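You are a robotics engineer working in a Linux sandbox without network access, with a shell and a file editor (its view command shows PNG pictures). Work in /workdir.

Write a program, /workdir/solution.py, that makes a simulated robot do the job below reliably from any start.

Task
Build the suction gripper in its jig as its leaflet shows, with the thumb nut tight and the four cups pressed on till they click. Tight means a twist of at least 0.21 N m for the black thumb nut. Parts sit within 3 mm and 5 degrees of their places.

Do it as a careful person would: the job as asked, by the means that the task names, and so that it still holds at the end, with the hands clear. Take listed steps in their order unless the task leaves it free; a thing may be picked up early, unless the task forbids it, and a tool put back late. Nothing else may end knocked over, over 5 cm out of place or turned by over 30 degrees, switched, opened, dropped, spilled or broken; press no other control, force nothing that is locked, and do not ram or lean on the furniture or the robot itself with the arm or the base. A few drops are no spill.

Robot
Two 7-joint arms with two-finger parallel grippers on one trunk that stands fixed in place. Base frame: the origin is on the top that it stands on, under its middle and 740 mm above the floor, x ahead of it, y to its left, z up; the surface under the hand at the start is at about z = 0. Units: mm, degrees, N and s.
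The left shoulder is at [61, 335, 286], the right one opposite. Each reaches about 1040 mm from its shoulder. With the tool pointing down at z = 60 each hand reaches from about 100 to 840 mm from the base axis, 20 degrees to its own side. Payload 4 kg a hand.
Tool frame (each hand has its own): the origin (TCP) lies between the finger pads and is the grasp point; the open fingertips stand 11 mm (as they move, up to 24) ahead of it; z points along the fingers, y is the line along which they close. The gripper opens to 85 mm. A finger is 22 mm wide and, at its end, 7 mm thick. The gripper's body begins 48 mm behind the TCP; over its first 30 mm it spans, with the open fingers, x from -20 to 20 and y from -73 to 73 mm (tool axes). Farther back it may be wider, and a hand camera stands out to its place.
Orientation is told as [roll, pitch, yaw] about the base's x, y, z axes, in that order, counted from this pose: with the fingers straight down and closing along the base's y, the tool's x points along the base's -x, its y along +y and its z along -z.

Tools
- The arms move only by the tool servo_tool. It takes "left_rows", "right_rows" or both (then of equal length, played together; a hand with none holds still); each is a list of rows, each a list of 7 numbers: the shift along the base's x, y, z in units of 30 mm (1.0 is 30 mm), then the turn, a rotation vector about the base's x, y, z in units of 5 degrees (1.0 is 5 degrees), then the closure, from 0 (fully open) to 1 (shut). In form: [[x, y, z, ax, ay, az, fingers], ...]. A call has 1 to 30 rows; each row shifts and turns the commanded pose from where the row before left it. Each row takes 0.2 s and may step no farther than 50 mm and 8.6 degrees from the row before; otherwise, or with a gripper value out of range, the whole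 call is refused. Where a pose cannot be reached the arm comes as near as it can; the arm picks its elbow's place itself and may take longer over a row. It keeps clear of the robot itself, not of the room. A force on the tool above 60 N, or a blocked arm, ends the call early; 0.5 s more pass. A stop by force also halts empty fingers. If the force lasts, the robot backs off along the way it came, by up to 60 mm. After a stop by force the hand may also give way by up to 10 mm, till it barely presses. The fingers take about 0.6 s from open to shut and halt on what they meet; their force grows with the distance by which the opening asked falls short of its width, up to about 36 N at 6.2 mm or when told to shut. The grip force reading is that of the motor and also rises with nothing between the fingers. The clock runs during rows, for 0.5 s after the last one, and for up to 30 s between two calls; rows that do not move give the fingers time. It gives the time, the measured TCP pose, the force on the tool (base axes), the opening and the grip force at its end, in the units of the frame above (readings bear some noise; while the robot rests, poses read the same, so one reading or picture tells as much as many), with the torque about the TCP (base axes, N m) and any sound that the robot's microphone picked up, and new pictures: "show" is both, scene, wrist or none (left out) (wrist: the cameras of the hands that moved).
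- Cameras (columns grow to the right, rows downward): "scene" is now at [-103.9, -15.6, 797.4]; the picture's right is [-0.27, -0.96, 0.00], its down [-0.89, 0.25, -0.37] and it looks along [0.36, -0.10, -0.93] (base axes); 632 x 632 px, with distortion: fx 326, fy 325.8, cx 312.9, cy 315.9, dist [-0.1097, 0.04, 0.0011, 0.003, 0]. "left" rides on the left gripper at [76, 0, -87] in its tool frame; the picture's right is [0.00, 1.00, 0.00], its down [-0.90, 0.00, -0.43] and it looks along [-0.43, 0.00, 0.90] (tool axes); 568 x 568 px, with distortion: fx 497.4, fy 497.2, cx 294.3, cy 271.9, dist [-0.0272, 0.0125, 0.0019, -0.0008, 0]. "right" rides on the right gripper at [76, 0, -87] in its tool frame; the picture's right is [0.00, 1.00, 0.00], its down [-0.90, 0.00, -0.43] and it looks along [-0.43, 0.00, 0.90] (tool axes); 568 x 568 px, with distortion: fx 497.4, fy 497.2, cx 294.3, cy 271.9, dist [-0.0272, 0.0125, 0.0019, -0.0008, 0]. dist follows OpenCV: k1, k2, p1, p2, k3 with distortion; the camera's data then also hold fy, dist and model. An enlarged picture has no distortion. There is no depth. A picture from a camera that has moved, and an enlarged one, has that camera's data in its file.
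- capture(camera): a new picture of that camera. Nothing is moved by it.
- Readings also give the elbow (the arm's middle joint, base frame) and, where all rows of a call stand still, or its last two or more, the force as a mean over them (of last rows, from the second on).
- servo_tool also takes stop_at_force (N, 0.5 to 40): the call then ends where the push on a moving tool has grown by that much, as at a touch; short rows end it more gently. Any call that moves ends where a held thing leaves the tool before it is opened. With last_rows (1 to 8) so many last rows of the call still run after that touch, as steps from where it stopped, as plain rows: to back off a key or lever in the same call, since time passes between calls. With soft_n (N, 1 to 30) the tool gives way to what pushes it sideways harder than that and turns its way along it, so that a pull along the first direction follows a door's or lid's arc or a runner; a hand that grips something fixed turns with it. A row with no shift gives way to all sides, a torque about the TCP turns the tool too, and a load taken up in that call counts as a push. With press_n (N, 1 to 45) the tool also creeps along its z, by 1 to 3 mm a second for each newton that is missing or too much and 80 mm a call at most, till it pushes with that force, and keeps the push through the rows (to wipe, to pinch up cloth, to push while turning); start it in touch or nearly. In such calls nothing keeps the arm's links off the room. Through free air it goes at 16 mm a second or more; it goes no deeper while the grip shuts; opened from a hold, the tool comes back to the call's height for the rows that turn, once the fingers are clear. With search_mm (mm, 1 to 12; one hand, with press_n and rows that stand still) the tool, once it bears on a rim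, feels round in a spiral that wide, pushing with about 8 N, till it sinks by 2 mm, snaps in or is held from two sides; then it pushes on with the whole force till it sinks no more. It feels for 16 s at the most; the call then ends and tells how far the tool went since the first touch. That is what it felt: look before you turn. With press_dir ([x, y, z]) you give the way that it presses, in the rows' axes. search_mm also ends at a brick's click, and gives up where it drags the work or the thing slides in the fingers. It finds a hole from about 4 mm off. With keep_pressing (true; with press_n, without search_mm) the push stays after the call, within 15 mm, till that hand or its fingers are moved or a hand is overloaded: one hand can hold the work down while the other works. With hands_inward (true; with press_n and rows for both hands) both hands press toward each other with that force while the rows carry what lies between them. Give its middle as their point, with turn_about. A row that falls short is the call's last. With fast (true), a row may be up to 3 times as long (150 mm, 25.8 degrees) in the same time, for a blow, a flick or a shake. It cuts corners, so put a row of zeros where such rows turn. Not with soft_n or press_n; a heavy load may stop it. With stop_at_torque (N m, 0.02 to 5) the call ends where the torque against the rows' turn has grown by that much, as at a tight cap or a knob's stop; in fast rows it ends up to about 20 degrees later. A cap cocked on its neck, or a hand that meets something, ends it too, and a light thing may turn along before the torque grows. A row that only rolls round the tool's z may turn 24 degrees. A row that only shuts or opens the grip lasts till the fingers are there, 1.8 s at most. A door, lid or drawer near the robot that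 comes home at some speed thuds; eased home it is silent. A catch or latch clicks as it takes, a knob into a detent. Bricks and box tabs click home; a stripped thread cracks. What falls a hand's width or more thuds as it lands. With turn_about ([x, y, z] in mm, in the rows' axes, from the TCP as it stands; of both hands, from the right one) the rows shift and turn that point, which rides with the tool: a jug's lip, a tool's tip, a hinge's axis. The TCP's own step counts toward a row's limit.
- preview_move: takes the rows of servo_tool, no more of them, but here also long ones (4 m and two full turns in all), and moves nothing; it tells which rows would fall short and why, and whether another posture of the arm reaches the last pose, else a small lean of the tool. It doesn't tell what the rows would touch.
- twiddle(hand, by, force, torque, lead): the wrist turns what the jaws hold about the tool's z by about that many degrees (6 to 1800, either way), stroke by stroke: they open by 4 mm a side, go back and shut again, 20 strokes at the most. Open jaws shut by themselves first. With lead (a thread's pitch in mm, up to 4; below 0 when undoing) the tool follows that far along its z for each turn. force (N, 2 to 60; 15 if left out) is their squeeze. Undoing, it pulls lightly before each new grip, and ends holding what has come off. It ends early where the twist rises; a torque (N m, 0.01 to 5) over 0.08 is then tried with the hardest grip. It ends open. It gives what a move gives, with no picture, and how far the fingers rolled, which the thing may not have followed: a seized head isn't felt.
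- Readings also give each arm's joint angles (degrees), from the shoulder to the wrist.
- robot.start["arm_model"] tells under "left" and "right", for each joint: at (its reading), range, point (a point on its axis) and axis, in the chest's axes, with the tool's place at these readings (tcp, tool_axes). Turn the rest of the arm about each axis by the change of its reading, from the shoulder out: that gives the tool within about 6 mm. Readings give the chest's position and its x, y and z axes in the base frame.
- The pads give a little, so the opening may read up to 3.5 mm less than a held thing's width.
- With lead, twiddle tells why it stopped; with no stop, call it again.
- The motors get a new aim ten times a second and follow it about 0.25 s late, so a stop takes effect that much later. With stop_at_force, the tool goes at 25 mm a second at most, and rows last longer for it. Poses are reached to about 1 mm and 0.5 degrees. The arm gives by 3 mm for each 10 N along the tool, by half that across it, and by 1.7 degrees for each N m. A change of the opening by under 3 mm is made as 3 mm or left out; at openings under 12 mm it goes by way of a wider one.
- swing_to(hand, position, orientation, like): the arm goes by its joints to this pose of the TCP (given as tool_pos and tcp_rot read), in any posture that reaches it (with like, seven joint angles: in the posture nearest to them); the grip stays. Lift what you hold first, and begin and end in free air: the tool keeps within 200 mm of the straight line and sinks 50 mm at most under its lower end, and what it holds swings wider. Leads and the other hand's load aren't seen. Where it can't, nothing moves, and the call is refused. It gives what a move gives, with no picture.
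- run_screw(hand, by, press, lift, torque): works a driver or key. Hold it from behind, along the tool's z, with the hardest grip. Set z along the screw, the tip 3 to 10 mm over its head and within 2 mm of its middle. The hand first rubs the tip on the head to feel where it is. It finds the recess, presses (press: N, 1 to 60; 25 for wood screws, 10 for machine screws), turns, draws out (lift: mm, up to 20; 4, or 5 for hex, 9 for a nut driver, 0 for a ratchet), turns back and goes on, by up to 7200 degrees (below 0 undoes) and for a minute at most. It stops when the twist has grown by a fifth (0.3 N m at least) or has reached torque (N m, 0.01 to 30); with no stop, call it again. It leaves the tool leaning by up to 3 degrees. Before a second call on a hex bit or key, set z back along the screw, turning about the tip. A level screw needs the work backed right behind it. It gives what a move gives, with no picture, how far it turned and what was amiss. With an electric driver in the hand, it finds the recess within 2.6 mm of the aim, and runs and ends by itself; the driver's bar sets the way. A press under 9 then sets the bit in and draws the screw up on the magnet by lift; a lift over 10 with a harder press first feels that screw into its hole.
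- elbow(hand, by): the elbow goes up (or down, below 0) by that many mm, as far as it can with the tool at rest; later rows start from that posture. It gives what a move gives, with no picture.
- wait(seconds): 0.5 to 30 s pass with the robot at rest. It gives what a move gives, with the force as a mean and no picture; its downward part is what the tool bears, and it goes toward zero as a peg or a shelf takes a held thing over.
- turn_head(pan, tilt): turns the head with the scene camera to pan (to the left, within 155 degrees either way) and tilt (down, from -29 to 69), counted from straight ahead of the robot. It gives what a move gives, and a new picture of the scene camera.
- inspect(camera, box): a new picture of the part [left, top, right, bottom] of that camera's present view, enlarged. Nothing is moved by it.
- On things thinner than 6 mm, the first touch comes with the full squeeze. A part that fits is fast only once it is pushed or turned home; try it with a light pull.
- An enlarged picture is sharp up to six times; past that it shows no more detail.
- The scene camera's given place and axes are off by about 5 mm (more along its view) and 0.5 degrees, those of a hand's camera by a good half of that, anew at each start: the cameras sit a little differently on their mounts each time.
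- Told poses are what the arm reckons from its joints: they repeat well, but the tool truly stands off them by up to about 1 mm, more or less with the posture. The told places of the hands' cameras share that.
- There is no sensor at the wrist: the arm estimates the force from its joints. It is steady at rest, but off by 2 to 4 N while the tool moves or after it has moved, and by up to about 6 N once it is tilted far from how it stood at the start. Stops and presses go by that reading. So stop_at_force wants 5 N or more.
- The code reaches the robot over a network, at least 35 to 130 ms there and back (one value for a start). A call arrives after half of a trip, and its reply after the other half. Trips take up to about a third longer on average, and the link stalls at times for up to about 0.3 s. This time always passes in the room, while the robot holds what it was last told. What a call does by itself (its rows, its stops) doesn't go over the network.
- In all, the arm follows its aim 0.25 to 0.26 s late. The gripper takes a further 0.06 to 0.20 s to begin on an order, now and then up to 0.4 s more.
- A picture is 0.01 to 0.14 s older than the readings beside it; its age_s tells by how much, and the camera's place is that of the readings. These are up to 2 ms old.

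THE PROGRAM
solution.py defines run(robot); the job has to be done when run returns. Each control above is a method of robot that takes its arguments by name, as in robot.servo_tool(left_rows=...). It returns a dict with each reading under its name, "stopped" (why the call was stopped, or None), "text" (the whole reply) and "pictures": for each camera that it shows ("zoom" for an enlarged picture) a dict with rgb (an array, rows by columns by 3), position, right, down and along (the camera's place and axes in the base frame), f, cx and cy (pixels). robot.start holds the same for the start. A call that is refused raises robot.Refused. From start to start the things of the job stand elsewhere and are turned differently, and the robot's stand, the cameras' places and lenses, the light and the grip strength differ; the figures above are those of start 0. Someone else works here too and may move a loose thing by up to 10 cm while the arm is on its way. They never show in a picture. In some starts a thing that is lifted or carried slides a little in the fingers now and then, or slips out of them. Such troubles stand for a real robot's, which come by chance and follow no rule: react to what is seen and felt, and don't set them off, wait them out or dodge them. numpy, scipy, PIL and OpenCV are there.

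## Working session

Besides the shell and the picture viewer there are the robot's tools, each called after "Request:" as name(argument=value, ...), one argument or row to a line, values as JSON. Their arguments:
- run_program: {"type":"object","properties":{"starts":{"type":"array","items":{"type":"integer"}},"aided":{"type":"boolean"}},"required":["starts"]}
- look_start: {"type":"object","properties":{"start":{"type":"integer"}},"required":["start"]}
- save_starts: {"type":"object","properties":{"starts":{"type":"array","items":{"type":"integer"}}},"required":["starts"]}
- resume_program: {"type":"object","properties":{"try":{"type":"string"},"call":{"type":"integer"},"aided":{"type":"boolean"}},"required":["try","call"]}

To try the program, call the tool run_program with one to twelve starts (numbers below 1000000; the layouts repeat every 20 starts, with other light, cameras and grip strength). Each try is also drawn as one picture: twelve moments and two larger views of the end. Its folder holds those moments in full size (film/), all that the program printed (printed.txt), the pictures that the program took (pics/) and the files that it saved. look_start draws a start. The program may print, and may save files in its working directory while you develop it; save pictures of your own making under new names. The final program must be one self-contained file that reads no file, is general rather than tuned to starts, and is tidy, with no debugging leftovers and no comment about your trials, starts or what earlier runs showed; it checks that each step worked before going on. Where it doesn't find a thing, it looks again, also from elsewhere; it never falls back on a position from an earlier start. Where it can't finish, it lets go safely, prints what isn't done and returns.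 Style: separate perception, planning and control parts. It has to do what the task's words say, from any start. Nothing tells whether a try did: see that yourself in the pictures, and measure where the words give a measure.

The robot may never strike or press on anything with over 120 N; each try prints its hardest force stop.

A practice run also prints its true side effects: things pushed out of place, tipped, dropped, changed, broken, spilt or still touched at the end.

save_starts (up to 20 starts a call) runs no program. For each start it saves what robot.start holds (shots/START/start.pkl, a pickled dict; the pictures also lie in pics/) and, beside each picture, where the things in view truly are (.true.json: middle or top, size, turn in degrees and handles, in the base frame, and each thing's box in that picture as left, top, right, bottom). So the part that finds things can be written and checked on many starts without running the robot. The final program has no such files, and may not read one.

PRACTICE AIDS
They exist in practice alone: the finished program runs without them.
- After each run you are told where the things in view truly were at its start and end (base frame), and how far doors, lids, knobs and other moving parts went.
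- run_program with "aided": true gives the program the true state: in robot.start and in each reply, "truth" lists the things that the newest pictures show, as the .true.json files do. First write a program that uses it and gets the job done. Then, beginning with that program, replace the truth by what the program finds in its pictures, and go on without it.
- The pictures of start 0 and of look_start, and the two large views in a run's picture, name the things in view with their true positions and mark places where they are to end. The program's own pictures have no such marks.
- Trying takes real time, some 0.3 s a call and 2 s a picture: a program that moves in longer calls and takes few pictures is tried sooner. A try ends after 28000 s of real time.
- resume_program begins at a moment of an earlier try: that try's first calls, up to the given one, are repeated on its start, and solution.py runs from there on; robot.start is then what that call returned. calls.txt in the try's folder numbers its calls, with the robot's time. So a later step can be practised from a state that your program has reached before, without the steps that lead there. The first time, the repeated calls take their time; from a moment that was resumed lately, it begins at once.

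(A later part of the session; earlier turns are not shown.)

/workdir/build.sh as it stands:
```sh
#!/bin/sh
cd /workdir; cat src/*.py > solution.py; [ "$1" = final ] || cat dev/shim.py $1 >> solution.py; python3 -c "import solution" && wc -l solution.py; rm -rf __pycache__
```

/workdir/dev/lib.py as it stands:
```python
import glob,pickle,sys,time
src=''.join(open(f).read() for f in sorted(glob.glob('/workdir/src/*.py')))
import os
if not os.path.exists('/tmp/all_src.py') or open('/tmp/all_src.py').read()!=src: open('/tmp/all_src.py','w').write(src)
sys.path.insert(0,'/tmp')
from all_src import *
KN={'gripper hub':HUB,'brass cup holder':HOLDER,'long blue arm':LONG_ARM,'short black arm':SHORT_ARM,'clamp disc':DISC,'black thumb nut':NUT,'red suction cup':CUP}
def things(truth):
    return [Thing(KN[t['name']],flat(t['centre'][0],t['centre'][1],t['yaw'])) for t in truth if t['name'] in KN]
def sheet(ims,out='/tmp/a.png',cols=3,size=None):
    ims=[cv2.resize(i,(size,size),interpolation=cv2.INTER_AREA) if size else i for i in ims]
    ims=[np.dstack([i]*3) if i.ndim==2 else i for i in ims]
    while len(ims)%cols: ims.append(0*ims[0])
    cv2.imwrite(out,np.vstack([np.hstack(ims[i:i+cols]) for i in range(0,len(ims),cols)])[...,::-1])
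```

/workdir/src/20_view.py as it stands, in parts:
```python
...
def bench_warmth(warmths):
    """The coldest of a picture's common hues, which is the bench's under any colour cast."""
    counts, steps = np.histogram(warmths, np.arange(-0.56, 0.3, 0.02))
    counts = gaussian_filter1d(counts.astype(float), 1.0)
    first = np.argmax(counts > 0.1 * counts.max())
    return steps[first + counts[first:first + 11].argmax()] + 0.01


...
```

```bash
cd /workdir && cat src/40_arm.py; cat dev/shim.py dev/xdrop.py
```

```text
# =============================================================================
# Control
# =============================================================================

class Trouble(Exception):
    """Something went otherwise than planned."""


class Link:
    """The robot with its latest readings; it keeps a click that it hears in mind."""

    def __init__(self, robot):
        self.robot, self.readings, self.heard_click = robot, dict(robot.start), False

    def call(self, control, **arguments):
        try:
            reply = getattr(self.robot, control)(**arguments)
        except self.robot.Refused as refusal:
            raise Trouble(f"{control} was refused: {refusal}") from refusal
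        self.readings.update(reply)
        self.heard_click |= any(sound in str(reply.get("heard")) for sound in ("snap", "click"))
        return reply

    def picture(self, camera, box):
        return self.call("inspect", camera=camera, box=[int(side) for side in box])["pictures"]["zoom"]


def rows_between(start, poses, closure):
    """The rows that lead through the poses."""
    rows = []
    for before, after in zip([start] + poses, poses):
        step, rotation = after[:3, 3] - before[:3, 3], rotation_vector(after @ inv(before))
        count = int(max(norm(step) / 48, norm(rotation) / 8.4)) + 1
        rows += [[*map(float, step / 30 / count), *map(float, rotation / 5 / count), closure]] * count
    return rows


def straight(start, goal, stride):
    """Evenly spaced poses on the line to a goal."""
    step, rotation = goal[:3, 3] - start[:3, 3], rotation_vector(goal @ inv(start))
    count = int(norm(step) / stride) + 1
    poses = [turn(*(rotation * k / count)) @ start for k in range(1, count + 1)]
    for k, pose in enumerate(poses, 1):
        pose[:3, 3] = start[:3, 3] + step * k / count
    return poses


class Arm:
    """One arm with its gripper and its camera."""

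    FULL_OPENING, EMPTY = 85.0, 7.0
    TOUCH = 7.0

    def __init__(self, link, hand):
        self.link, self.hand = link, hand
        joints = link.readings["arm_model"][hand]["point"]
        self.reach = Reach(np.add(link.readings["chest position"], (*joints[0][:2], joints[1][2])))
        self.rest = tool_pose(self.reach.shoulder + (270, self.reach.side * 250, 85), self.reach.side * 90)
        self.picture_size = link.readings["pictures"][hand]["rgb"].shape[1::-1]
        self.closure = 0.0
        self.correction = None
        self.parked = False
        self.holds = False
        self.lose_aim()

    def reading(self, name):
        return self.link.readings[f"{self.hand}_{name}"]

    @property
    def pose(self):
        pose = shift(*self.reading("tool_pos"))
        pose[:3, :3] = Rotation.from_euler("xyz", self.reading("tcp_rot"), degrees=True).as_matrix()
        return pose @ TOOL_DOWN

    @property
    def width(self):
        return self.reading("grip_width")

    @property
    def posture(self):
        return np.array(self.reading("joint angles"))

    def bulk(self):
        """Bodies that enclose the arm from its foot to its elbow."""
        shoulder, corners = self.reach.shoulder, grid((-1, 1), (-0.4, 0.4), (-0.4, 0.4))
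        ball = JOINT_RADIUS * np.vstack([np.roll(corners, count, 1) for count in range(3)])
        return [column_points(*shoulder[:2], POST_RADIUS + 5, 0.0, shoulder[2]),
                np.vstack([ball + shoulder, ball + self.reading("elbow")])]

    def lose_aim(self):
        """Takes the measured pose for the commanded one, after a move that the robot steered."""
        self.aim, self.aim_checks = self.pose, 1

    def check_aim(self):
        """Draws the reckoned commanded pose towards the mean of where the tool comes to rest."""
        self.aim_checks += 1
        share, error = max(1 / self.aim_checks, 0.15), inv(self.aim) @ self.pose
        self.aim = self.aim @ twist(share * np.r_[error[:3, 3], rotation_vector(error)])

    def order(self, control, **arguments):
        """Gives an order that moves the arm, and checks that its load is still there."""
        self.parked = False
        reply = self.link.call(control, **arguments)
        if self.holds and (self.width < self.EMPTY or "left the tool" in (reply["stopped"] or "")):
            self.holds = False
            self.lose_aim()
            raise Trouble(f"the part has slipped out of the {self.hand} hand")
        return reply

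    def play(self, poses, still=0, **options):
        """Goes through the poses and then stands still for some rows; gives the last reply."""
        rows = rows_between(self.aim, poses, self.closure) + [[0.0] * 6 + [self.closure]] * still
        for first in range(0, len(rows), 30):
            reply = self.order("servo_tool", **{f"{self.hand}_rows": rows[first:first + 30]}, **options)
            if reply["stopped"] or "press_n" in options:
                self.lose_aim()
                return reply
        if poses:
            self.aim = poses[-1]
        return reply

    def check_arrival(self, reply, goal):
        miss = inv(self.pose) @ goal
        if reply["stopped"] or norm(miss[:3, 3]) > 5 or norm(rotation_vector(miss)) > 3:
            self.lose_aim()
            raise Trouble(f"the {self.hand} arm didn't get to its aim: {reply['stopped'] or 'it fell short'}")

    def follow(self, poses):
        """Goes through free air and checks that it got there."""
        goal, was_unsure = poses[-1], self.aim_checks == 1
        reply = self.play(poses, still=2)
        if was_unsure and not reply["stopped"] and 2.5 < norm((self.pose - goal)[:3, 3]) < 15:
            self.lose_aim()
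            reply = self.play([goal], still=2)
        self.check_arrival(reply, goal)
        self.check_aim()

    def swing_to(self, tool, posture):
        orientation = Rotation.from_matrix((tool @ TOOL_DOWN)[:3, :3]).as_euler("xyz", degrees=True)
        reply = self.order("swing_to", hand=self.hand, position=tool[:3, 3].tolist(),
                           orientation=orientation.tolist(), like=posture.tolist())
        self.check_arrival(reply, tool)
        self.lose_aim()

    def travel(self, route):
        if route.postures is None:
            self.follow(route.poses)
        else:
            self.play([], still=1)
            for tool, posture in zip(route.poses, route.postures):
                self.swing_to(tool, posture)

    def glide_to(self, goal):
        self.follow(self.reach.glide(self.aim, goal, self.posture[6]))

    def go_straight(self, goal, stride=25.0):
        self.follow(straight(self.aim, goal, stride))

    def feel_down(self, depth, stride=3.0, force=TOUCH):
        """Goes gently down; tells whether a touch stopped it."""
        start, checks = self.aim, self.aim_checks
        reply = self.play(straight(start, raised(start, -depth), stride), still=1, stop_at_force=force)
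        if reply["stopped"] and norm((self.pose - start)[:2, 3]) < 2.5:
            self.aim, self.aim_checks = raised(start, (self.pose - start)[2, 3]), min(checks, 3)
        return bool(reply["stopped"])

    def ease_off(self):
        """Takes back a push that no stop has ended."""
        depth = (self.pose - self.aim)[2, 3]
        if depth > 1.0:
            self.play(straight(self.aim, raised(self.aim, depth), 5.0), still=1)

    def rise_to(self, height):
        """Goes straight up to at least this height, also from a touch."""
        for _ in range(3):
            goal = raised(self.aim, max(height, self.pose[2, 3]) - self.aim[2, 3])
            reply = self.play(straight(self.aim, goal, 15.0), still=2)
            if norm((self.pose - goal)[:3, 3]) > 1.5:
                self.lose_aim()
            if not reply["stopped"]:
                return
        raise Trouble(f"the {self.hand} arm can't rise")

    def feel_round(self):
        """Feels for the opening under a part that bears on a rim, and pushes it in."""
        self.play([], still=5, press_n=15.0, press_dir=[0.0, 0.0, -1.0], search_mm=2.5)

    def twiddle(self, angle, lead, torque):
        """Turns a nut; tells how far, and whether it was the twist that ended it."""
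        reply = self.link.call("twiddle", hand=self.hand, by=angle, lead=lead, torque=torque)
        self.lose_aim()
        self.set_opening(self.width)
        return reply.get("fingers rolled", 0.0), "twist" in (reply["stopped"] or "")

    def set_opening(self, opening):
        """The opening for the rows that follow."""
        self.closure = float(np.clip(1 - opening / self.FULL_OPENING, 0, 1))

    def open_to(self, opening):
        self.holds = False
        self.set_opening(opening)
        self.play([], still=3)

    def shut(self):
        self.open_to(0.0)
        self.holds = self.width > self.EMPTY

    def park(self):
        """Goes from free air to the rest pose, out of the way of the other arm and the head camera."""
        if not self.parked:
            self.glide_to(self.rest)
            if abs(self.posture[2]) > 25:
                self.swing_to(self.rest, self.reach.posture(self.rest))
            self.parked = True

    def look(self):
        """A picture from the hand's camera, with the fingers masked."""
        picture = self.link.picture(self.hand, (0, 0, *self.picture_size))
        view = View.of(picture, np.eye(4) if self.correction is None else self.correction)
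        return view.hiding([grid(*box.T) for box in hand_boxes(self.width)[3:]], self.pose)


# ---------------- development shim ----------------
import pickle as _pk, time as _tm, builtins as _bi, traceback as _tb
_log=None; _n=[0]; _truth={}
def print(*a):
    _log.write('## '+' '.join(str(x) for x in a)+'\n'); _log.flush()
def _r(x,n=1): return np.round(np.array(x,float),n).tolist()
_call0=Link.call
def _call(self,control,**k):
    r=_call0(self,control,**k); _n[0]+=1
    h='left' if 'left_rows' in k else 'right' if 'right_rows' in k else k.get('hand')
    s=f"{_n[0]:3d} t{self.readings['time_s']:.0f} {control[:7]}"
    if control=='preview_move': s+=' '+r['text'][:250].replace('\n',' ')
    elif h:
        o={a:b for a,b in k.items() if 'rows' not in a and a not in('hand','position','orientation')}
        if 'like' in o: o['like']=[round(x) for x in o['like'][2:]]
        if h+'_rows' in k: s+=f" n{len(k[h+'_rows'])} d{_r(np.sum(k[h+'_rows'],0)[:3]*30)}"
        s+=f" {h[0]} {o or ''} p{r[h+'_tool_pos']} r{r[h+'_tcp_rot']} F{r[h+'_contact_force']} w{r[h+'_grip_width']} g{r[h+'_grip_force']:.0f} j{[round(j) for j in r[h+'_joint angles']][2:]} e{round(r[h+'_elbow'][2])}"
        known=('left joints','right joints','left_','right_','time_s','chest','head pan','truth','pictures')
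        extra=[l for l in r['text'].split('\n') if l.strip() and not l.startswith(known)]
        if r['stopped'] or extra: s+=f" T{r[h+'_torque']} STOP={r['stopped']} | "+' / '.join(l for l in extra if l!=r['stopped'])[:400]
    else: s+=' '+str(k.get('camera',''))
    _log.write(s+'\n'); _log.flush()
    return r
Link.call=_call
_V=[]
def _note(tag,**k): _V.append(dict(tag=tag,n=_n[0],**k))
def _vw(v): return dict(n=getattr(v,'_n',_n[0]),pose=v.pose,f=v.focal,c=v.centre,hidden=np.packbits(v.hidden))
def _th(t): return t and (t.kind.name,t.pose,t.score)
_lk0=Arm.look
def _lk(self):
    v=_lk0(self); v._n=_n[0]; _truth['now']=self.link.readings.get('truth',[]); return v
Arm.look=_lk
_NM={'hub':'hub','cup holder':'holder','long blue arm':'blue arm','short black arm':'black arm','clamp disc':'disc','thumb nut':'nut','suction cup':'suction cup'}
def _true(kind,place,far=40):
    c=[t for t in _truth.get('now',[]) if t['name'].endswith(_NM[kind.name]) and norm(place-t['centre'])<far]
    return min(c,key=lambda t:norm(place-t['centre'])) if c else None
def _vs(T,R=np.eye(3),far=40):
    t=_true(T.kind,T.middle,far)
    return f" TRUE d{_r(R@(t['centre']-T.middle))} tilt {t['tilt']}" if t else ''
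_fh0=fitted_in_hand
def fitted_in_hand(view,tool,load,opening):
    L=_fh0(view,tool,load,opening); T=L.moved(tool)
    print(f"HELD {T.kind.name} s{L.score:.2f} moved{_r(L.middle-load.middle)} {_r(rotation_vector(L.pose@inv(load.pose)))} tilt {tilt(T.pose):.1f}"+_vs(T,tool[:3,:3].T))
    _note('held',views=[_vw(view)],tool=tool,load=_th(load),opening=opening,out=_th(T),truth=_true(T.kind,T.middle)); return L
fitted_in_hand.__doc__=''
_fa0=found_again
def found_again(view,thing,others,radius):
    t=_fa0(view,thing,others,radius)
    print('AGAIN',thing.kind.name,(f"s{t.score:.2f} moved{_r(t.middle-thing.middle)}"+_vs(t)) if t else 'GONE'+_vs(thing,far=150))
    _note('again',views=[_vw(view)],thing=_th(thing),known=[_th(o) for o in others],radius=radius,out=_th(t),truth=_true(thing.kind,thing.middle)); return t
_gr0=guesses_round
def guesses_round(view,kind,place,known):
    t0=_tm.process_time(); g=_gr0(view,kind,place,known); t=_true(kind,place,110)
    print('GUESS',kind.name,'at',_r(place,0),[(*np.rint(x.middle[:2]).astype(int).tolist(),round(tilt(x.pose)),round(float(x.score),2)) for x in g[:4]],'TRUE',t and (_r(t['centre'],0),t['tilt']),f'cpu{_tm.process_time()-t0:.0f}')
    _note('guess',views=[_vw(view)],kind=kind.name,place=place,known=[_th(o) for o in known],out=_th(g[0]) if g else None,truth=_truth.get('now')); _truth['place']=place; return g
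_lo0=located
def located(views,guesses,known):
    t0=_tm.process_time(); t=_lo0(views,guesses,known)
    print('LOCATED',guesses[0].kind.name,(f"s{t.score:.2f} {_r(t.middle)} tilt {tilt(t.pose):.0f} bottom {t.bottom:.1f}"+_vs(t)) if t else 'NONE',f'cpu{_tm.process_time()-t0:.0f}')
    _note('located',views=[_vw(v) for v in views],kind=guesses[0].kind.name,place=_truth['place'],known=[_th(o) for o in known],out=_th(t),truth=_truth.get('now')); return t
_ip0=is_in_place
def is_in_place(views,expected,others):
    ok=_ip0(views,expected,others); s=refined([v.among(others) for v in views],expected,(1.5,1.5,2.,2.,2.,2.))
    print('PLACE' if ok else 'DOUBT',expected.kind.name,len(views),f"s{s.score:.2f} d{_r(s.middle-expected.middle)} tilt {tilt(s.pose):.1f}",_vs(expected))
    _note('place',views=[_vw(v) for v in views],thing=_th(expected),known=[_th(o) for o in others],out=_th(s)); return ok
_ml0=Job.measure_load
def _ml(self):
    j=_ml0(self); _truth['jig']=f"jig {_r((j.pose-self.bench.jig.pose)[:3,3])} s{j.score:.2f}"; return j
Job.measure_load=_ml
_cb0=Job.calibrate
def _cb(self):
    _cb0(self); c=self.arm.correction; print('CAL',_r(c[:3,3]),_r(rotation_vector(c),2),_r(self.bench.jig.pose[:2,3]),round(heading(self.bench.jig.pose),2),round(self.bench.jig.score,2))
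Job.calibrate=_cb
_lu0=Job.line_up
def _lu(self,*a):
    _truth['tool']=t=_lu0(self,*a); print('LINED',_truth['jig']); return t
Job.line_up=_lu
_fd0=Arm.feel_down
def _fd(self,*a,**k):
    r=_fd0(self,*a,**k)
    if 'tool' in _truth and norm((self.pose-_truth['tool'])[:2,3])<8: print('GAP',round((self.pose-_truth['tool'])[2,3],1))
    return r
Arm.feel_down=_fd
_fr0=Arm.feel_round
def _fr(self): _fr0(self); print('SEARCH GAP',_r((self.pose-_truth['tool'])[:3,3]))
Arm.feel_round=_fr
_sv0=Job.survey
def _sv(self):
    _sv0(self); b=self.bench; print('SURVEY',[(t.kind.name[-4:],*np.rint(t.middle[:2]).astype(int).tolist(),round(float(t.score),2)) for t in b.loose],'MISSING' if len(b.loose)<len(b.to_do) else '')
    _pk.dump(dict(clutter=b.clutter,loose=[_th(t) for t in b.loose],jig=b.jig.pose,done=[STEPS.index(s) for s in b.done],cor={h:a.correction for h,a in self.arms.items()},head=self.head_offset),open(f'survey{_n[0]}.pkl','wb'))
Job.survey=_sv
_tk0=Job.take
def _tk(self,plan):
    _truth.pop('tool',None); t=plan.thing; pit=lambda T:round(math.degrees(math.asin(np.clip(-T[2,0],-1,1))))
    print('TAKE',t.kind.name,_r(t.middle,0),'tilt',round(tilt(t.pose)),plan.hand,'open',plan.opening-plan.grip.width,'touch',round(contact(plan.load,plan.grip)),'pitch',pit(plan.grasp),'seat' if plan.step else f"TO {_r(plan.goal[:2,3],0)} tilt {tilt(plan.goal):.0f} pitch {pit(plan.goal@inv(plan.load.pose))}")
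    _tk0(self,plan)
Job.take=_tk
_rt0=Bench.route
def _rt(self,*a):
    r=_rt0(self,*a)
    if r[1]<8: print('TIGHT route',round(r[1],1))
    return r
Bench.route=_rt
_run0=run
def run(robot):
    global _log
    _log=open('log.txt','w'); t0=_tm.process_time()
    try: _run0(robot)
    except Exception: print(_tb.format_exc()); _bi.print(_tb.format_exc()[-400:])
    finally:
        print('cpu',round(_tm.process_time()-t0)); _pk.dump(_V,open('fits.pkl','wb'))


# drops parts on purpose, tilted, somewhere on the way
_co0=Job.carry_over
_rng=None; _DROP=dict(p=0.4,most=7); _drops=[0]
def _co(self,goal):
    global _rng
    arm,plan=self.arm,self.plan
    if _rng is None: _rng=np.random.default_rng(int(abs(self.bench.jig.pose[1,3])*1000)+int(_tm.time())%1000)
    if plan.step is not None and _drops[0]<_DROP['most'] and _rng.random()<_DROP['p'] and not getattr(plan,'tried',0):
        _drops[0]+=1
        poses=arm.reach.glide(arm.aim,carrying(goal@inv(plan.load.pose),plan.load),arm.posture[6]); k=int(len(poses)*max(_rng.uniform(-.6,1.1),0))
        if k: arm.follow(poses[:k])
        here=arm.aim; room=self.bench.room()
        for _ in range(20):
            t=here@turn(y=_rng.uniform(-45,45)*(.3 if plan.load.kind in BARS else 1))@turn(x=_rng.uniform(-15,15))
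            if arm.reach.strain(t)<20 and room.hand_clearance(t,60)>15: break
        else: t=here
        arm.go_straight(t); L=plan.load.moved(t); print('DROP',plan.load.kind.name,_r(L.middle,0),'tilt',round(tilt(L.pose)))
        arm.open_to(plan.grip.width+25); arm.go_straight(here); arm.shut()
        raise Trouble('dropped on purpose')
    plan.tried=1
    return _co0(self,goal)
Job.carry_over=_co
```

```bash
cd /workdir && cat src/50_job.py
```

```text
# =============================================================================
# The job
# =============================================================================

SURVEY_STRIPS = ((-500, 150), (-130, 520))
CALIBRATION_POSES = ((125, 190.0), (45, 115.0), (-35, 190.0), (-115, 115.0))   # roll and height
SAFE_HEIGHT = 120.0     # of the TCP, with the fingers clear of all parts
SEAT_TOLERANCE = 1.8
NUT_PITCH = 1.25
NUT_TORQUES = (0.34,) * 7 + (0.29,) * 3     # N m; the lower one for fingers that slip before the higher
CUP_PUSHES = (25.0, 32.0, 40.0)
MOVES_PER_STEP = 14
SWEEP_STAGGERS = (0.0, 65.0)    # of the searches of the whole bench that may fail


class Job:
    def __init__(self, robot):
        self.link = Link(robot)
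        self.arms = {hand: Arm(self.link, hand) for hand in ("left", "right")}
        self.bench = Bench([arm.reach.shoulder for arm in self.arms.values()])
        self.arm = self.arms["left"]
        self.plan = None            # of the part that is in the working hand
        self.head_offset = None
        self.vain_sweeps = 0

    def planner(self, but=None):
        return Planner(self.bench, {hand: arm.reach for hand, arm in self.arms.items()}, self.arm.hand, but)

    # ---- moving about ----

    def travel(self, goal, opening=None, least_gap=0.0):
        """Takes the working hand to a pose above the parts."""
        arm, load = self.arm, self.plan and self.plan.load
        route, gap = self.bench.route(arm.reach, arm.aim, arm.posture, goal, opening or arm.width, load)
        if gap <= least_gap:
            raise Trouble(f"the {arm.hand} arm has no clear way")
        if opening:
            arm.set_opening(opening)
        arm.travel(route)

    def centre(self):
        """Takes the working hand upright over the jig, by the roomiest way that there is."""
        arm = self.arm
        if not arm.parked and self.bench.jig is not None:
            self.travel(self.bench.over_jig(arm.reach, arm.posture[6]), least_gap=-math.inf)

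    def withdraw(self):
        self.centre()
        self.arm.park()

    def engage(self, hand):
        """Makes this arm the working one."""
        arm = self.arms[hand]
        if arm is not self.arm:
            self.withdraw()
            self.arm = arm
        if arm.parked:
            arm.glide_to(self.bench.over_jig(arm.reach, 125))

    # ---- knowing where things are ----

    def calibrate(self):
        """Finds how the working hand's camera sits, and with it the jig's true place."""
        arm, bench, views = self.arm, self.bench, []
        arm.correction = np.eye(4)
        for roll, height in CALIBRATION_POSES:
            arm.glide_to(bench.over_jig(arm.reach, roll, height))
            views.append(arm.look().without(bench.seated))
        rough = found_near(views[2], JIG, [bench.jig.pose @ turn(z=yaw) for yaw in (-2, 0, 2)], 25)
        arm.correction, jig = camera_correction(views, rough)
        if jig.score < 0.4:
            raise Trouble(f"the {arm.hand} hand's camera doesn't make out the jig")
        bench.jig = jig

    def head_views(self):
        """Enlarged pictures of the bench from the head, with the arms out of the way."""
        self.withdraw()
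        for arm in self.arms.values():
            arm.park()
        whole = View.of(self.link.call("turn_head", pan=0, tilt=62)["pictures"]["scene"])
        views = []
        for strip in SURVEY_STRIPS:
            pixels = whole.project(grid((20, 600), strip, [0]))
            middle, half = (pixels.min(0) + pixels.max(0)) / 2, np.ptp(pixels, axis=0).max() / 2
            middle = np.clip(middle, half, len(whole.rgb) - half)
            views.append(View.of(self.link.picture("scene", (*(middle - half), *(middle + half)))))
        return views

    def find_jig(self, head_views):
        """Finds the jig, and sets the three cameras right by it."""
        jigs = things_in(head_views, {JIG: 1})
        if not jigs:
            raise Trouble("the jig isn't to be seen")
        self.bench.jig = jigs[0]
        for hand in self.arms:
            self.engage(hand)
            self.calibrate()
        self.head_offset = shift(*(self.bench.jig.pose - jigs[0].pose)[:3, 3])

    def survey(self):
        """Finds the loose parts and whatever else is on the bench; what has changed is examined closely."""
        bench, views = self.bench, self.head_views()
        robot = [piece for arm in self.arms.values() for piece in arm.bulk()] + MAST_FOOT + [MAST]
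        is_first = self.head_offset is None
        if is_first:
            self.find_jig(views)
        bench.unseen = unseen_in([view.bare(self.head_offset).hiding(robot, np.eye(4)) for view in views])
        views = [view.bare(self.head_offset).without([bench.jig] + bench.seated) for view in views]
        seen = things_in(views, bench.wanted())
        if is_first:
            bench.loose = seen
        for thing in list(bench.loose):
            if not any(is_same(thing, other) for other in seen):
                bench.lose(thing)
        rest = [view.without(bench.loose, 4).hiding(robot, np.eye(4)) for view in views]
        bench.clutter = np.vstack([clutter_in(view) for view in rest])
        for kind in filter(bench.lacks, bench.wanted()):
            news = [thing.middle for thing in seen
                    if thing.kind is kind and not any(is_same(other, thing) for other in bench.loose)]
            spots = [spot for view in rest for spot in colour_spots(view, kind) if on_bench(spot)]
            self.search(kind, bench.leads(kind, news, spots))
        bench.clutter = np.vstack([clutter_in(view.without(bench.loose, 4)) for view in rest])

    def search(self, kind, places):
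        """Examines one place after another till no part of the kind is missing."""
        for place in places:
            try:
                if self.bench.lacks(kind):
                    self.bench.add(self.examine(kind, place))
            except Trouble as trouble:
                print(f"looking for the {kind.name}: {trouble}")
                self.recover()

    def examine(self, kind, place):
        """Looks for a part round a place, from several sides; gives it, however it lies, or None."""
        bench, room = self.bench, self.bench.room()
        tools = {hand: viewpoints(place, arm.reach, room) for hand, arm in self.arms.items()}
        hand = min(tools, key=lambda hand: (-len(tools[hand]), hand != self.arm.hand))
        if len(tools[hand]) < 2:
            return None
        self.engage(hand)
        views = (self.look_from(tool) for tool in tools[hand])
        first = next(views)
        guesses = guesses_round(first, kind, place, bench.known) + bench.lost_at(kind, place)
        return located([first, *views], guesses, bench.known) if guesses else None

    def look_from(self, tool):
        self.travel(tool, Arm.FULL_OPENING)
        return self.arm.look()

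    def see_again(self, thing, play):
        """Updates a loose thing's pose from the hand's camera."""
        others = [other for other in self.bench.known if other is not thing]
        seen = found_again(self.arm.look(), thing, others, play)
        if seen is None:
            self.bench.lose(thing)
            raise Trouble(f"the {thing.kind.name} isn't where it was")
        thing.pose, thing.score = seen.pose, seen.score

    def measure_load(self):
        """Finds how the part sits in the hand; gives the jig as the same picture shows it."""
        arm, bench, plan, view = self.arm, self.bench, self.plan, self.arm.look()
        load = fitted_in_hand(view.bare(), arm.pose, plan.load, arm.width)
        if load.score < LEAST_IN_HAND:
            raise Trouble(f"the {load.kind.name} isn't in the hand as it should be")
        plan.load = load
        covered = view.without(bench.seated + [load.moved(arm.pose)], 6)
        return refined([covered], bench.jig, (0.8, 0.8, 0.2, 0.0, 0.0, 0.2), 2.0)

    def check_assembly(self):
        """Looks at the parts in the jig, if in doubt from more sides; those that aren't seated count as lost."""
        bench, doubtful = self.bench, self.bench.unsecured
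        if doubtful:
            self.engage(self.arm.hand)
            doubtful = bench.out_of_place(doubtful, [self.arm.look()])
        if doubtful:
            views = [self.look_from(bench.over_jig(self.arm.reach, roll, 150.0)) for roll in (-100, 0, 100)]
            doubtful = bench.out_of_place(doubtful, views)
        for step in doubtful:
            bench.done.remove(step)
            bench.lose(bench.at_seat(step))
        return not doubtful

    # ---- taking and setting down ----

    def choose_plan(self, step):
        """The first way that there is to move a part; neighbours are cleared away before a hard grasp."""
        for group, limit in product(self.bench.to_move(step.kind), (EASY_GRASP, math.inf)):
            for thing in group:
                plan = next(self.planner(thing).ways(thing, step, limit), None)
                if plan is not None:
                    return plan
        raise Trouble(f"no {step.kind.name} is in sight and in reach")

    def take(self, plan):
        self.engage(plan.hand)
        arm, thing, width = self.arm, plan.thing, plan.grip.width
        self.travel(backed_off(plan.grasp), plan.opening)
        self.see_again(thing, 16)
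        if self.bench.room(thing).grasp_clearance(plan) <= 0:
            raise Trouble(f"there is no room for the fingers round the {thing.kind.name}")
        arm.follow([backed_off(plan.grasp, height) for height in np.linspace(LOOK_HEIGHT, LAST_STRETCH, 5)])
        self.see_again(thing, 6)
        grasp = plan.grasp
        arm.go_straight(raised(grasp, LAST_STRETCH - 2))
        self.bench.lose(thing)
        if arm.feel_down(LAST_STRETCH - 2, 4.0) and (arm.pose - grasp)[2, 3] > 2:
            raise Trouble(f"the fingers met something on the way down to the {thing.kind.name}")
        arm.shut()
        if not width - (14 if thing.kind is CUP else 4.5) < arm.width < width + 2.5:
            raise Trouble(f"the fingers didn't get the {thing.kind.name}")
        load = thing.moved(inv(arm.pose))
        plan.load = load.moved(shift(y=-(load.pose @ plan.grip.frame)[1, 3]))
        self.bench.lost.remove(thing)
        self.plan = plan
        rise = max((carrying(arm.aim, plan.load) - arm.aim)[2, 3], LAST_STRETCH)
        arm.follow([backed_off(arm.aim, rise * k / 6) for k in range(1, 7)])
        self.measure_load()

    def carry_over(self, goal):
        """Takes the held part to above a pose; gives the tool's pose with the part in that pose."""
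        arm, load = self.arm, self.plan.load
        if load.moved(arm.pose).bottom < CARRY_HEIGHT - 5:
            arm.go_straight(carrying(arm.aim, load), 15)
        self.travel(carrying(goal @ inv(load.pose), load))
        self.measure_load()
        return goal @ inv(self.plan.load.pose)

    def let_go(self):
        """Opens the hand; gives the part as it then lies."""
        arm, load = self.arm, self.plan.load
        arm.ease_off()
        thing = load.moved(arm.pose)
        arm.open_to(max(arm.width, self.plan.grip.width) + RELEASE_BY)
        self.plan = None
        return thing

    def rise_from(self, thing):
        self.arm.rise_to(max(self.arm.pose[2, 3] + 70, thing.top + 50, SAFE_HEIGHT))

    def set_down(self, goal):
        """Lays the held part on the bench."""
        tool = self.carry_over(goal)
        tool = raised(tool, max(-tip_height(tool, self.arm.width), 0.0))
        self.arm.follow([carrying(tool, self.plan.load)])
        self.arm.go_straight(raised(tool, 15), 15)
        self.arm.feel_down(22, 2.0)
        thing = self.let_go()
        self.bench.loose.append(Thing(thing.kind, goal, 1.0))
        self.rise_from(thing)

    # ---- putting a part in ----

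    def line_up(self, step, in_jig):
        """Holds the part right above its place; gives the tool's pose with the part seated."""
        arm = self.arm
        for _ in range(3):
            tool = self.measure_load().pose @ in_jig @ inv(self.plan.load.pose)
            hover = raised(tool, step.entry + HOVER_GAP)
            miss = inv(arm.pose) @ hover
            arm.go_straight(hover)
            if norm(miss[:3, 3]) < 2.0 and norm(rotation_vector(miss)) < 2.0:
                break
        return tool

    def insert(self, step):
        """Lowers the held part into its place."""
        arm, goal = self.arm, self.seat_for(step)
        tool, in_jig = self.carry_over(goal), inv(self.bench.jig.pose) @ goal
        if self.bench.room().hand_clearance(tool, arm.width) <= 0:
            raise Trouble(f"the {step.kind.name} has slid too far in the hand")
        arm.follow([carrying(tool, self.plan.load)]
                   + straight(carrying(tool, self.plan.load), raised(tool, step.entry + HOVER_GAP), 15))
        for _ in range(3):
            tool = self.line_up(step, in_jig)
            arm.feel_down(step.entry + HOVER_GAP + 3.0, 2.0)
            if (arm.pose - tool)[2, 3] > step.rest + SEAT_TOLERANCE:
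                arm.feel_round()
            if (arm.pose - tool)[2, 3] < step.rest + SEAT_TOLERANCE:
                return
            arm.rise_to(tool[2, 3] + step.entry + HOVER_GAP)
        raise Trouble(f"the {step.kind.name} doesn't go into its place")

    def seat_for(self, step):
        goal = next(self.planner().seats(self.plan, step), None)
        if goal is None:
            raise Trouble(f"the {step.kind.name} can't be put in as it is held")
        return goal

    def press_home(self):
        """Presses the held cup down till it clicks."""
        for force in CUP_PUSHES:
            self.arm.feel_down(force / 2 + 8, 1.5, force)
            self.arm.ease_off()
            if self.link.heard_click:
                return
        raise Trouble("the suction cup doesn't click")

    def tighten(self, step):
        """Takes the nut anew with the tool upright, and turns it down till a further try doesn't turn it."""
        arm, seat = self.arm, self.bench.at_seat(step).pose
        nut = Thing(NUT, flat(*seat[:2, 3], heading(arm.aim), seat[2, 3] + step.rest))
        arm.follow(straight(arm.aim, nut.pose @ inv(held(nut, GRIPS[NUT][0], 0.0).pose), 5.0))
        for torque in NUT_TORQUES:
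            rolled, tight = arm.twiddle(1800, NUT_PITCH, torque)
            if tight and rolled < 20:
                return
        raise Trouble("the thumb nut doesn't come tight")

    def assemble(self, step):
        """Puts the held part in."""
        self.link.heard_click = False
        self.insert(step)
        if step.kind is CUP:
            self.press_home()
        self.finish(step, self.let_go())

    def finish(self, step, thing):
        """With the open hand over a part in its place: tightens it if it is the nut, and looks at the result."""
        if step.kind is NUT:
            self.bench.lose(thing)
            self.tighten(step)
            self.bench.lost.remove(thing)
        self.bench.done.append(step)
        self.link.heard_click = False
        self.rise_from(thing)
        if not self.check_assembly():
            raise Trouble("a part in the jig isn't seated")

    def take_up_again(self, step, thing):
        """Finishes a step whose part already holds on to the others, and so must not be lifted."""
        self.engage(self.arm.hand)
        self.travel(self.bench.over_jig(self.arm.reach, 0.0, SAFE_HEIGHT), GRIPS[NUT][0].width + RELEASE_BY)
        self.bench.loose.remove(thing)
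        self.finish(step, thing)

    # ---- the whole ----

    def advance(self, step):
        """Moves one part: into its place if that can be done, else out of the way or more upright."""
        bench = self.bench
        if not bench.to_move(step.kind):
            self.search(step.kind, bench.sweep(step.kind, SWEEP_STAGGERS[self.vain_sweeps]))
            self.vain_sweeps += not bench.has_loose(step.kind)
        fitted = bench.on_its_pin(step)
        if fitted is not None and (step.kind is NUT or step.kind is CUP and self.link.heard_click):
            self.take_up_again(step, fitted)
        else:
            self.carry_out(self.choose_plan(step))

    def carry_out(self, plan):
        attempt = plan.thing.kind, plan.hand, plan.grasp
        try:
            self.take(plan)
            if plan.step is None:
                self.set_down(plan.goal)
            else:
                self.assemble(plan.step)
        except Trouble:
            self.bench.failed.append(attempt)
            raise

    def put_away(self):
        """Lays the held part on a free spot, as upright as the grip allows."""
        plan, planner = self.plan, self.planner()
        self.arm.rise_to(carrying(self.arm.pose, plan.load)[2, 3])
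        choices = sorted(rests(plan.load.kind, plan.grip), key=turns_to_upright)
        goal = next(chain.from_iterable(planner.places(replace(plan, rest=rest)) for rest in choices), None)
        if goal is None:
            raise Trouble(f"there is no room to set the {plan.load.kind.name} down")
        try:
            self.set_down(goal)
        except Trouble as trouble:
            if self.plan is None or not self.arm.holds:
                raise
            print(f"{trouble}; lowering it where it is")
            self.arm.feel_down(self.arm.pose[2, 3], 4.0)
            self.bench.lose(self.let_go())

    def recover(self):
        """Gets the working hand empty and over the jig."""
        arm = self.arm
        if self.plan is not None:
            arm.shut()
            if arm.holds:
                self.put_away()
            else:
                self.bench.lose(self.plan.load.moved(arm.pose))
                self.plan = None
        elif arm.holds:
            arm.open_to(arm.width + OPEN_BY[0])
        arm.rise_to(SAFE_HEIGHT)
        self.centre()

    def build(self):
        """Works through the steps, taking stock anew after each trouble."""
        moves, is_sure = Counter(), False
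        while self.bench.to_do:
            step = self.bench.to_do[0]
            moves[step] += 1
            if moves[step] > MOVES_PER_STEP or self.vain_sweeps == len(SWEEP_STAGGERS):
                return
            try:
                if not is_sure:
                    self.recover()
                    self.check_assembly()
                    self.survey()
                    is_sure = True
                self.advance(self.bench.to_do[0])
            except Trouble as trouble:
                print(f"{step.kind.name}: {trouble}")
                is_sure = False

    def run(self):
        self.build()
        if self.bench.to_do:
            print("not done:", ", ".join(step.kind.name for step in self.bench.to_do))
        for _ in range(3):
            try:
                self.recover()
                return self.withdraw()
            except Trouble as trouble:
                print(f"withdrawing: {trouble}")


def run(robot):
    Job(robot).run()
```

```bash
cd /workdir && sed -i 's/np.arange(-0.56, 0.3, 0.02)/np.arange(-0.62, 0.3, 0.02)/' src/20_view.py && ./build.sh && cat dev/t_warm.py | head -40; nproc; (cd dev && nohup python3 t_plan.py 0 160 -r > /tmp/tplan.txt 2>&1 &)
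```

```text
2310 solution.py
from lib import *
from multiprocessing import Pool
def one(run):
    O=[];N=[];F=sorted(glob.glob(run+'/pics/*_zoom.png'),key=lambda f:int(f.split('/')[-1].split('_')[0]))[:130]
    for f in F:
        L=np.log(blurred(cv2.imread(f)[...,::-1],1.0)+6)[::2,::2]; w=L[...,0]-L[...,2]; g=L[...,1]-(L[...,0]+L[...,2])/2
        c,e=np.histogram(w[abs(g)<.12],np.arange(-.7,-.08,.02)); O.append(e[c.argmax()]+.01); N.append(bench_warmth(w[abs(g-.03)<.12]))
    O,N=np.array(O),np.array(N); m=np.median(N)
    return run[-11:],round(m,2),'head',N[:2].round(2),'old off',(abs(O-m)>.1).sum(),'new off',[(f.split('/')[-1][:3],round(float(n),2),round(float(o),2)) for f,n,o in zip(F,N,O) if abs(n-m)>.1][:6]
with Pool(2) as p:
    for r in p.imap(one,sorted(glob.glob('/workdir/runs/033*')+glob.glob('/workdir/runs/029*'))): print(*r)
2
```

```bash
cd /workdir/dev && timeout 550 python3 t_warm.py 2>&1 | cut -c1-220
```

```text
029_start24 -0.37 head [-0.33 -0.33] old off 0 new off []
029_start25 -0.25 head [-0.27 -0.27] old off 0 new off []
029_start26 -0.25 head [-0.27 -0.27] old off 0 new off []
029_start27 -0.29 head [-0.29 -0.29] old off 0 new off []
029_start28 -0.33 head [-0.37 -0.37] old off 0 new off []
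029_start29 -0.23 head [-0.19 -0.21] old off 0 new off []
029_start30 -0.23 head [-0.23 -0.23] old off 0 new off []
029_start31 -0.22 head [-0.23 -0.23] old off 0 new off []
029_start32 -0.25 head [-0.31 -0.31] old off 0 new off []
029_start33 -0.25 head [-0.31 -0.31] old off 0 new off []
033_start36 -0.17 head [-0.01 -0.01] old off 0 new off [('007', -0.01, -0.13), ('008', -0.01, -0.13)]
033_start37 -0.15 head [-0.15 -0.15] old off 38 new off [('011', -0.27, -0.27), ('013', -0.27, -0.27), ('016', -0.27, -0.27), ('018', -0.27, -0.27), ('072', -0.27, -0.27), ('075', -0.27, -0.27)]
033_start38 -0.27 head [-0.27 -0.27] old off 0 new off []
033_start39 -0.31 head [-0.29 -0.29] old off 0 new off []
033_start40 -0.23 head [-0.21 -0.21] old off 0 new off []
033_start41 -0.19 head [-0.19 -0.19] old off 0 new off []
033_start42 -0.31 head [-0.33 -0.35] old off 0 new off []
033_start43 -0.45 head [-0.47 -0.47] old off 1 new off []
033_start44 -0.29 head [-0.27 -0.27] old off 2 new off [('038', -0.19, -0.21), ('207', -0.19, -0.21), ('242', -0.19, -0.19), ('246', -0.19, -0.19), ('257', -0.19, -0.21), ('512', -0.19, -0.21)]
033_start45 -0.33 head [-0.33 -0.33] old off 0 new off []
033_start46 -0.27 head [-0.33 -0.33] old off 0 new off []
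033_start47 -0.23 head [-0.21 -0.21] old off 0 new off []
```

Request:
run_program(
  starts=[42,45,36],
)

```text
start 42: the program ran to its end; ended at 1079 s after 479 calls; force stops 0; side effects: none; picture: runs/038_start42/film.png
truly, at the start (base frame, mm): gripper hub middle [129.0, 143.0, 31.0], turned -147.0 degrees; brass cup holder middle [424.0, -10.0, 23.0], turned -91.0 degrees; brass cup holder middle [192.0, -298.0, 23.0], turned 119.0 degrees; brass cup holder middle [330.0, -187.0, 23.0], turned -159.0 degrees; brass cup holder middle [315.0, -344.0, 23.0], turned -66.0 degrees; long blue arm middle [127.0, -111.0, 7.0], turned -172.0 degrees; short black arm middle [359.0, 181.0, 7.0], turned 114.0 degrees; clamp disc middle [253.0, 162.0, 5.0], turned -165.0 degrees; black thumb nut middle [372.0, -280.0, 7.0], turned -171.0 degrees; red suction cup middle [436.0, -141.0, 15.0], turned 86.0 degrees; red suction cup middle [364.0, 85.0, 15.0], turned 9.0 degrees; red suction cup middle [102.0, -238.0, 15.0], turned 13.0 degrees; red suction cup middle [266.0, -220.0, 15.0], turned 108.0 degrees; gripper leaflet middle [634.0, -50.0, 133.0], turned -90.0 degrees; black top cover middle [405.0, -420.0, 9.0], turned -180.0 degrees; green light insert middle [305.0, -440.0, 16.0], turned -180.0 degrees
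truly, at the end (base frame, mm): gripper hub middle [320.0, -50.0, 41.0], turned -90.0 degrees; brass cup holder middle [320.0, -116.0, 33.0], turned -90.0 degrees; brass cup holder middle [370.0, -50.0, 33.0], turned -3.0 degrees; brass cup holder middle [320.0, 16.0, 33.0], turned -129.0 degrees; brass cup holder middle [270.0, -50.0, 33.0], turned -65.0 degrees; long blue arm middle [320.0, -49.0, 39.0], turned 90.0 degrees; short black arm middle [320.0, -50.0, 39.0], turned -180.0 degrees; clamp disc middle [320.0, -50.0, 50.0], turned -173.0 degrees; black thumb nut middle [320.0, -50.0, 62.0], turned -169.0 degrees; red suction cup middle [370.0, -50.0, 62.0], turned 87.0 degrees; red suction cup middle [270.0, -50.0, 62.0], turned -52.0 degrees; red suction cup middle [320.0, 16.0, 62.0], turned 44.0 degrees; red suction cup middle [320.0, -116.0, 62.0], turned 122.0 degrees; orange lens middle [395.0, -520.0, 26.0], turned -180.0 degrees; black terminal base middle [285.0, -530.0, 21.0], turned -180.0 degrees; red light insert middle [445.0, -610.0, 16.0], turned -180.0 degrees

start 45: the program ran to its end; ended at 741 s after 305 calls; force stops 0; side effects: none; picture: runs/038_start45/film.png
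truly, at the start (base frame, mm): gripper hub middle [179.0, 22.0, 31.0], turned -46.0 degrees; brass cup holder middle [291.0, -145.0, 23.0], turned 87.0 degrees; brass cup holder middle [473.0, -110.0, 23.0], turned 54.0 degrees; brass cup holder middle [426.0, -60.0, 23.0], turned -133.0 degrees; brass cup holder middle [490.0, -170.0, 23.0], turned -5.0 degrees; long blue arm middle [375.0, 327.0, 7.0], turned 0.0 degrees; short black arm middle [370.0, 217.0, 7.0], turned 4.0 degrees; clamp disc middle [131.0, 151.0, 5.0], turned -175.0 degrees; black thumb nut middle [403.0, -178.0, 7.0], turned -78.0 degrees; red suction cup middle [303.0, -231.0, 15.0], turned 146.0 degrees; red suction cup middle [483.0, 13.0, 15.0], turned -157.0 degrees; red suction cup middle [120.0, -141.0, 15.0], turned -112.0 degrees; red suction cup middle [186.0, -104.0, 15.0], turned 70.0 degrees; gripper leaflet middle [634.0, 50.0, 133.0], turned -90.0 degrees; black top cover middle [405.0, -320.0, 9.0], turned 180.0 degrees; orange lens middle [395.0, -420.0, 26.0], turned 180.0 degrees
truly, at the end (base frame, mm): gripper hub middle [320.0, 50.0, 41.0], turned -90.0 degrees; brass cup holder middle [370.0, 49.0, 33.0], turned 39.0 degrees; brass cup holder middle [320.0, -16.0, 33.0], turned -118.0 degrees; brass cup holder middle [270.0, 50.0, 33.0], turned 69.0 degrees; long blue arm middle [320.0, 50.0, 39.0], turned -90.0 degrees; short black arm middle [320.0, 50.0, 39.0], turned 0.0 degrees; clamp disc middle [320.0, 50.0, 50.0], turned 155.0 degrees; black thumb nut middle [320.0, 50.0, 62.0], turned -81.0 degrees; red suction cup middle [270.0, 50.0, 62.0], turned 177.0 degrees; red suction cup middle [370.0, 49.0, 62.0], turned -143.0 degrees; red suction cup middle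 [320.0, 116.0, 62.0], turned -68.0 degrees; red suction cup middle [320.0, -16.0, 62.0], turned 90.0 degrees; red light insert middle [445.0, -510.0, 16.0], turned 180.0 degrees; orange lens middle [395.0, -420.0, 26.0], turned 180.0 degrees; black terminal base middle [285.0, -430.0, 21.0], turned 180.0 degrees; stack light leaflet middle [633.0, -570.0, 133.0], turned -90.0 degrees

start 36: the program ran to its end; ended at 767 s after 304 calls; force stops 0; side effects: none; picture: runs/038_start36/film.png
truly, at the start (base frame, mm): gripper hub middle [390.0, 116.0, 31.0], turned -19.0 degrees; brass cup holder middle [462.0, -172.0, 23.0], turned 62.0 degrees; brass cup holder middle [314.0, -222.0, 23.0], turned 17.0 degrees; brass cup holder middle [255.0, -185.0, 23.0], turned -23.0 degrees; brass cup holder middle [421.0, 6.0, 23.0], turned -169.0 degrees; long blue arm middle [125.0, -7.0, 7.0], turned -41.0 degrees; short black arm middle [117.0, 178.0, 7.0], turned 133.0 degrees; clamp disc middle [310.0, 146.0, 5.0], turned 156.0 degrees; black thumb nut middle [315.0, -289.0, 7.0], turned -96.0 degrees; red suction cup middle [438.0, -75.0, 15.0], turned -84.0 degrees; red suction cup middle [359.0, -358.0, 15.0], turned 41.0 degrees; red suction cup middle [405.0, -212.0, 15.0], turned 9.0 degrees; red suction cup middle [146.0, -288.0, 15.0], turned -38.0 degrees; black top cover middle [405.0, -420.0, 9.0], turned 180.0 degrees; green light insert middle [305.0, -440.0, 16.0], turned 180.0 degrees; orange lens middle [395.0, -520.0, 26.0], turned 180.0 degrees
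truly, at the end (base frame, mm): gripper hub middle [320.0, -50.0, 41.0], turned 90.0 degrees; brass cup holder middle [320.0, 16.0, 33.0], turned -8.0 degrees; brass cup holder middle [370.0, -50.0, 33.0], turned -169.0 degrees; long blue arm middle [320.0, -50.0, 39.0], turned -90.0 degrees; short black arm middle [320.0, -50.0, 39.0], turned 0.0 degrees; clamp disc middle [320.0, -50.0, 50.0], turned 142.0 degrees; black thumb nut middle [320.0, -50.0, 62.0], turned -108.0 degrees; red suction cup middle [270.0, -50.0, 62.0], turned -84.0 degrees; red suction cup middle [370.0, -50.0, 62.0], turned 87.0 degrees; red suction cup middle [320.0, -116.0, 62.0], turned 8.0 degrees; red suction cup middle [320.0, 16.0, 62.0], turned -8.0 degrees; orange lens middle [395.0, -520.0, 26.0], turned 180.0 degrees; black terminal base middle [285.0, -530.0, 21.0], turned 180.0 degrees; red light insert middle [445.0, -610.0, 16.0], turned 180.0 degrees; green light insert middle [305.0, -440.0, 16.0], turned 180.0 degrees; black top cover middle [405.0, -420.0, 9.0], turned 180.0 degrees
```

```bash
cd /workdir; cat /tmp/tplan.txt | tail -20 | cut -c1-200; python3 dev/ev.py 038 2>&1 | cut -c1-200 | head -60
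```

```text
33 long blue arm [106. -65.  11.] tilt 90: |  arm l w14 o18 c217 p10>10 t90 GAP46,2 |  arm l w14 o18 c230 p30>-60 t90 |  arm l w22 o18 c86 p30>-60 t0 |  arm l w22 o18 c173 p0>0 seat 4s
35 cup holder [ 658. -328.   10.] tilt 90: | lder r w20 o18 c12 p0>0 t90 GAP18,8 | lder r w20 o18 c8 p30>-60 t0 | lder l w20 o18 c9 p0>0 seat 2s
36 cup holder [ -30. -111.   10.] tilt 90: | lder l w20 o18 c8 p30>-60 t0 GAP1,-2 | lder r w20 o18 c8 p0>0 seat 1s
40 suction cup [70.  0. 16.] tilt 90: STUCK 4s
83 cup holder [ 448. -126.   10.] tilt 90: | lder r w20 o18 c12 p0>0 t90 | lder r w20 o18 c8 p30>-60 t0 GAP28,5 | lder l w20 o18 c8 p0>0 seat 3s
91 cup holder [398. 210.  10.] tilt 90: | lder r w20 o18 c8 p30>-60 t0 GAP50,5 | lder l w20 o18 c8 p0>0 seat 3s
123 thumb nut [ 554. -273.   13.] tilt 90: STUCK 6s
130 long blue arm [111.  15.   7.] tilt 180: |  cup l w32 o18 c17 p0>0 t0 |  arm l w22 o18 c72 p30>-60 t90 GAP4,38 |  arm r w22 o18 c86 p30>-60 t0 GAP50,2 |  arm r w22 o18 c174 p0>0 seat 5s
159 Counter({3: 104, 2: 23, 1: 15, 4: 14, 0: 2, 5: 1})
===== 038_start36
304 cpu 49
===== 038_start42
30 AGAIN hub GONE
30 hub: the hub isn't where it was
52 LOC hub s0.76 [195.6,105.3,31] t0
89 holder: the part has slipped out of the left hand
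119 LOC holder s0.65 [227.6,-166.2,9.5] t89
184 TAKE holder [228,-166,9] t89 left c12 p0 > t90 p-1
196 TIGHT route 1.6
203 TAKE holder [175,-185,10] t90 right c8 p30 > t0 p-60
219 holder: the part has slipped out of the right hand
250 LOC holder s0.65 [181.6,-130,16.6] t75
250 TAKE holder [182,-130,16] t75 right c8 p10 > t0 p-64
273 HELD holder s0.81 moved[-2.3,0.2,5.8] [0,0,0.3] t0.2
479 cpu 114
===== 038_start45
305 cpu 47
```

```bash
cd /workdir && cp solution.py /tmp/solution_shim_038.py && ./build.sh dev/xdrop.py
```

```text
2334 solution.py
```

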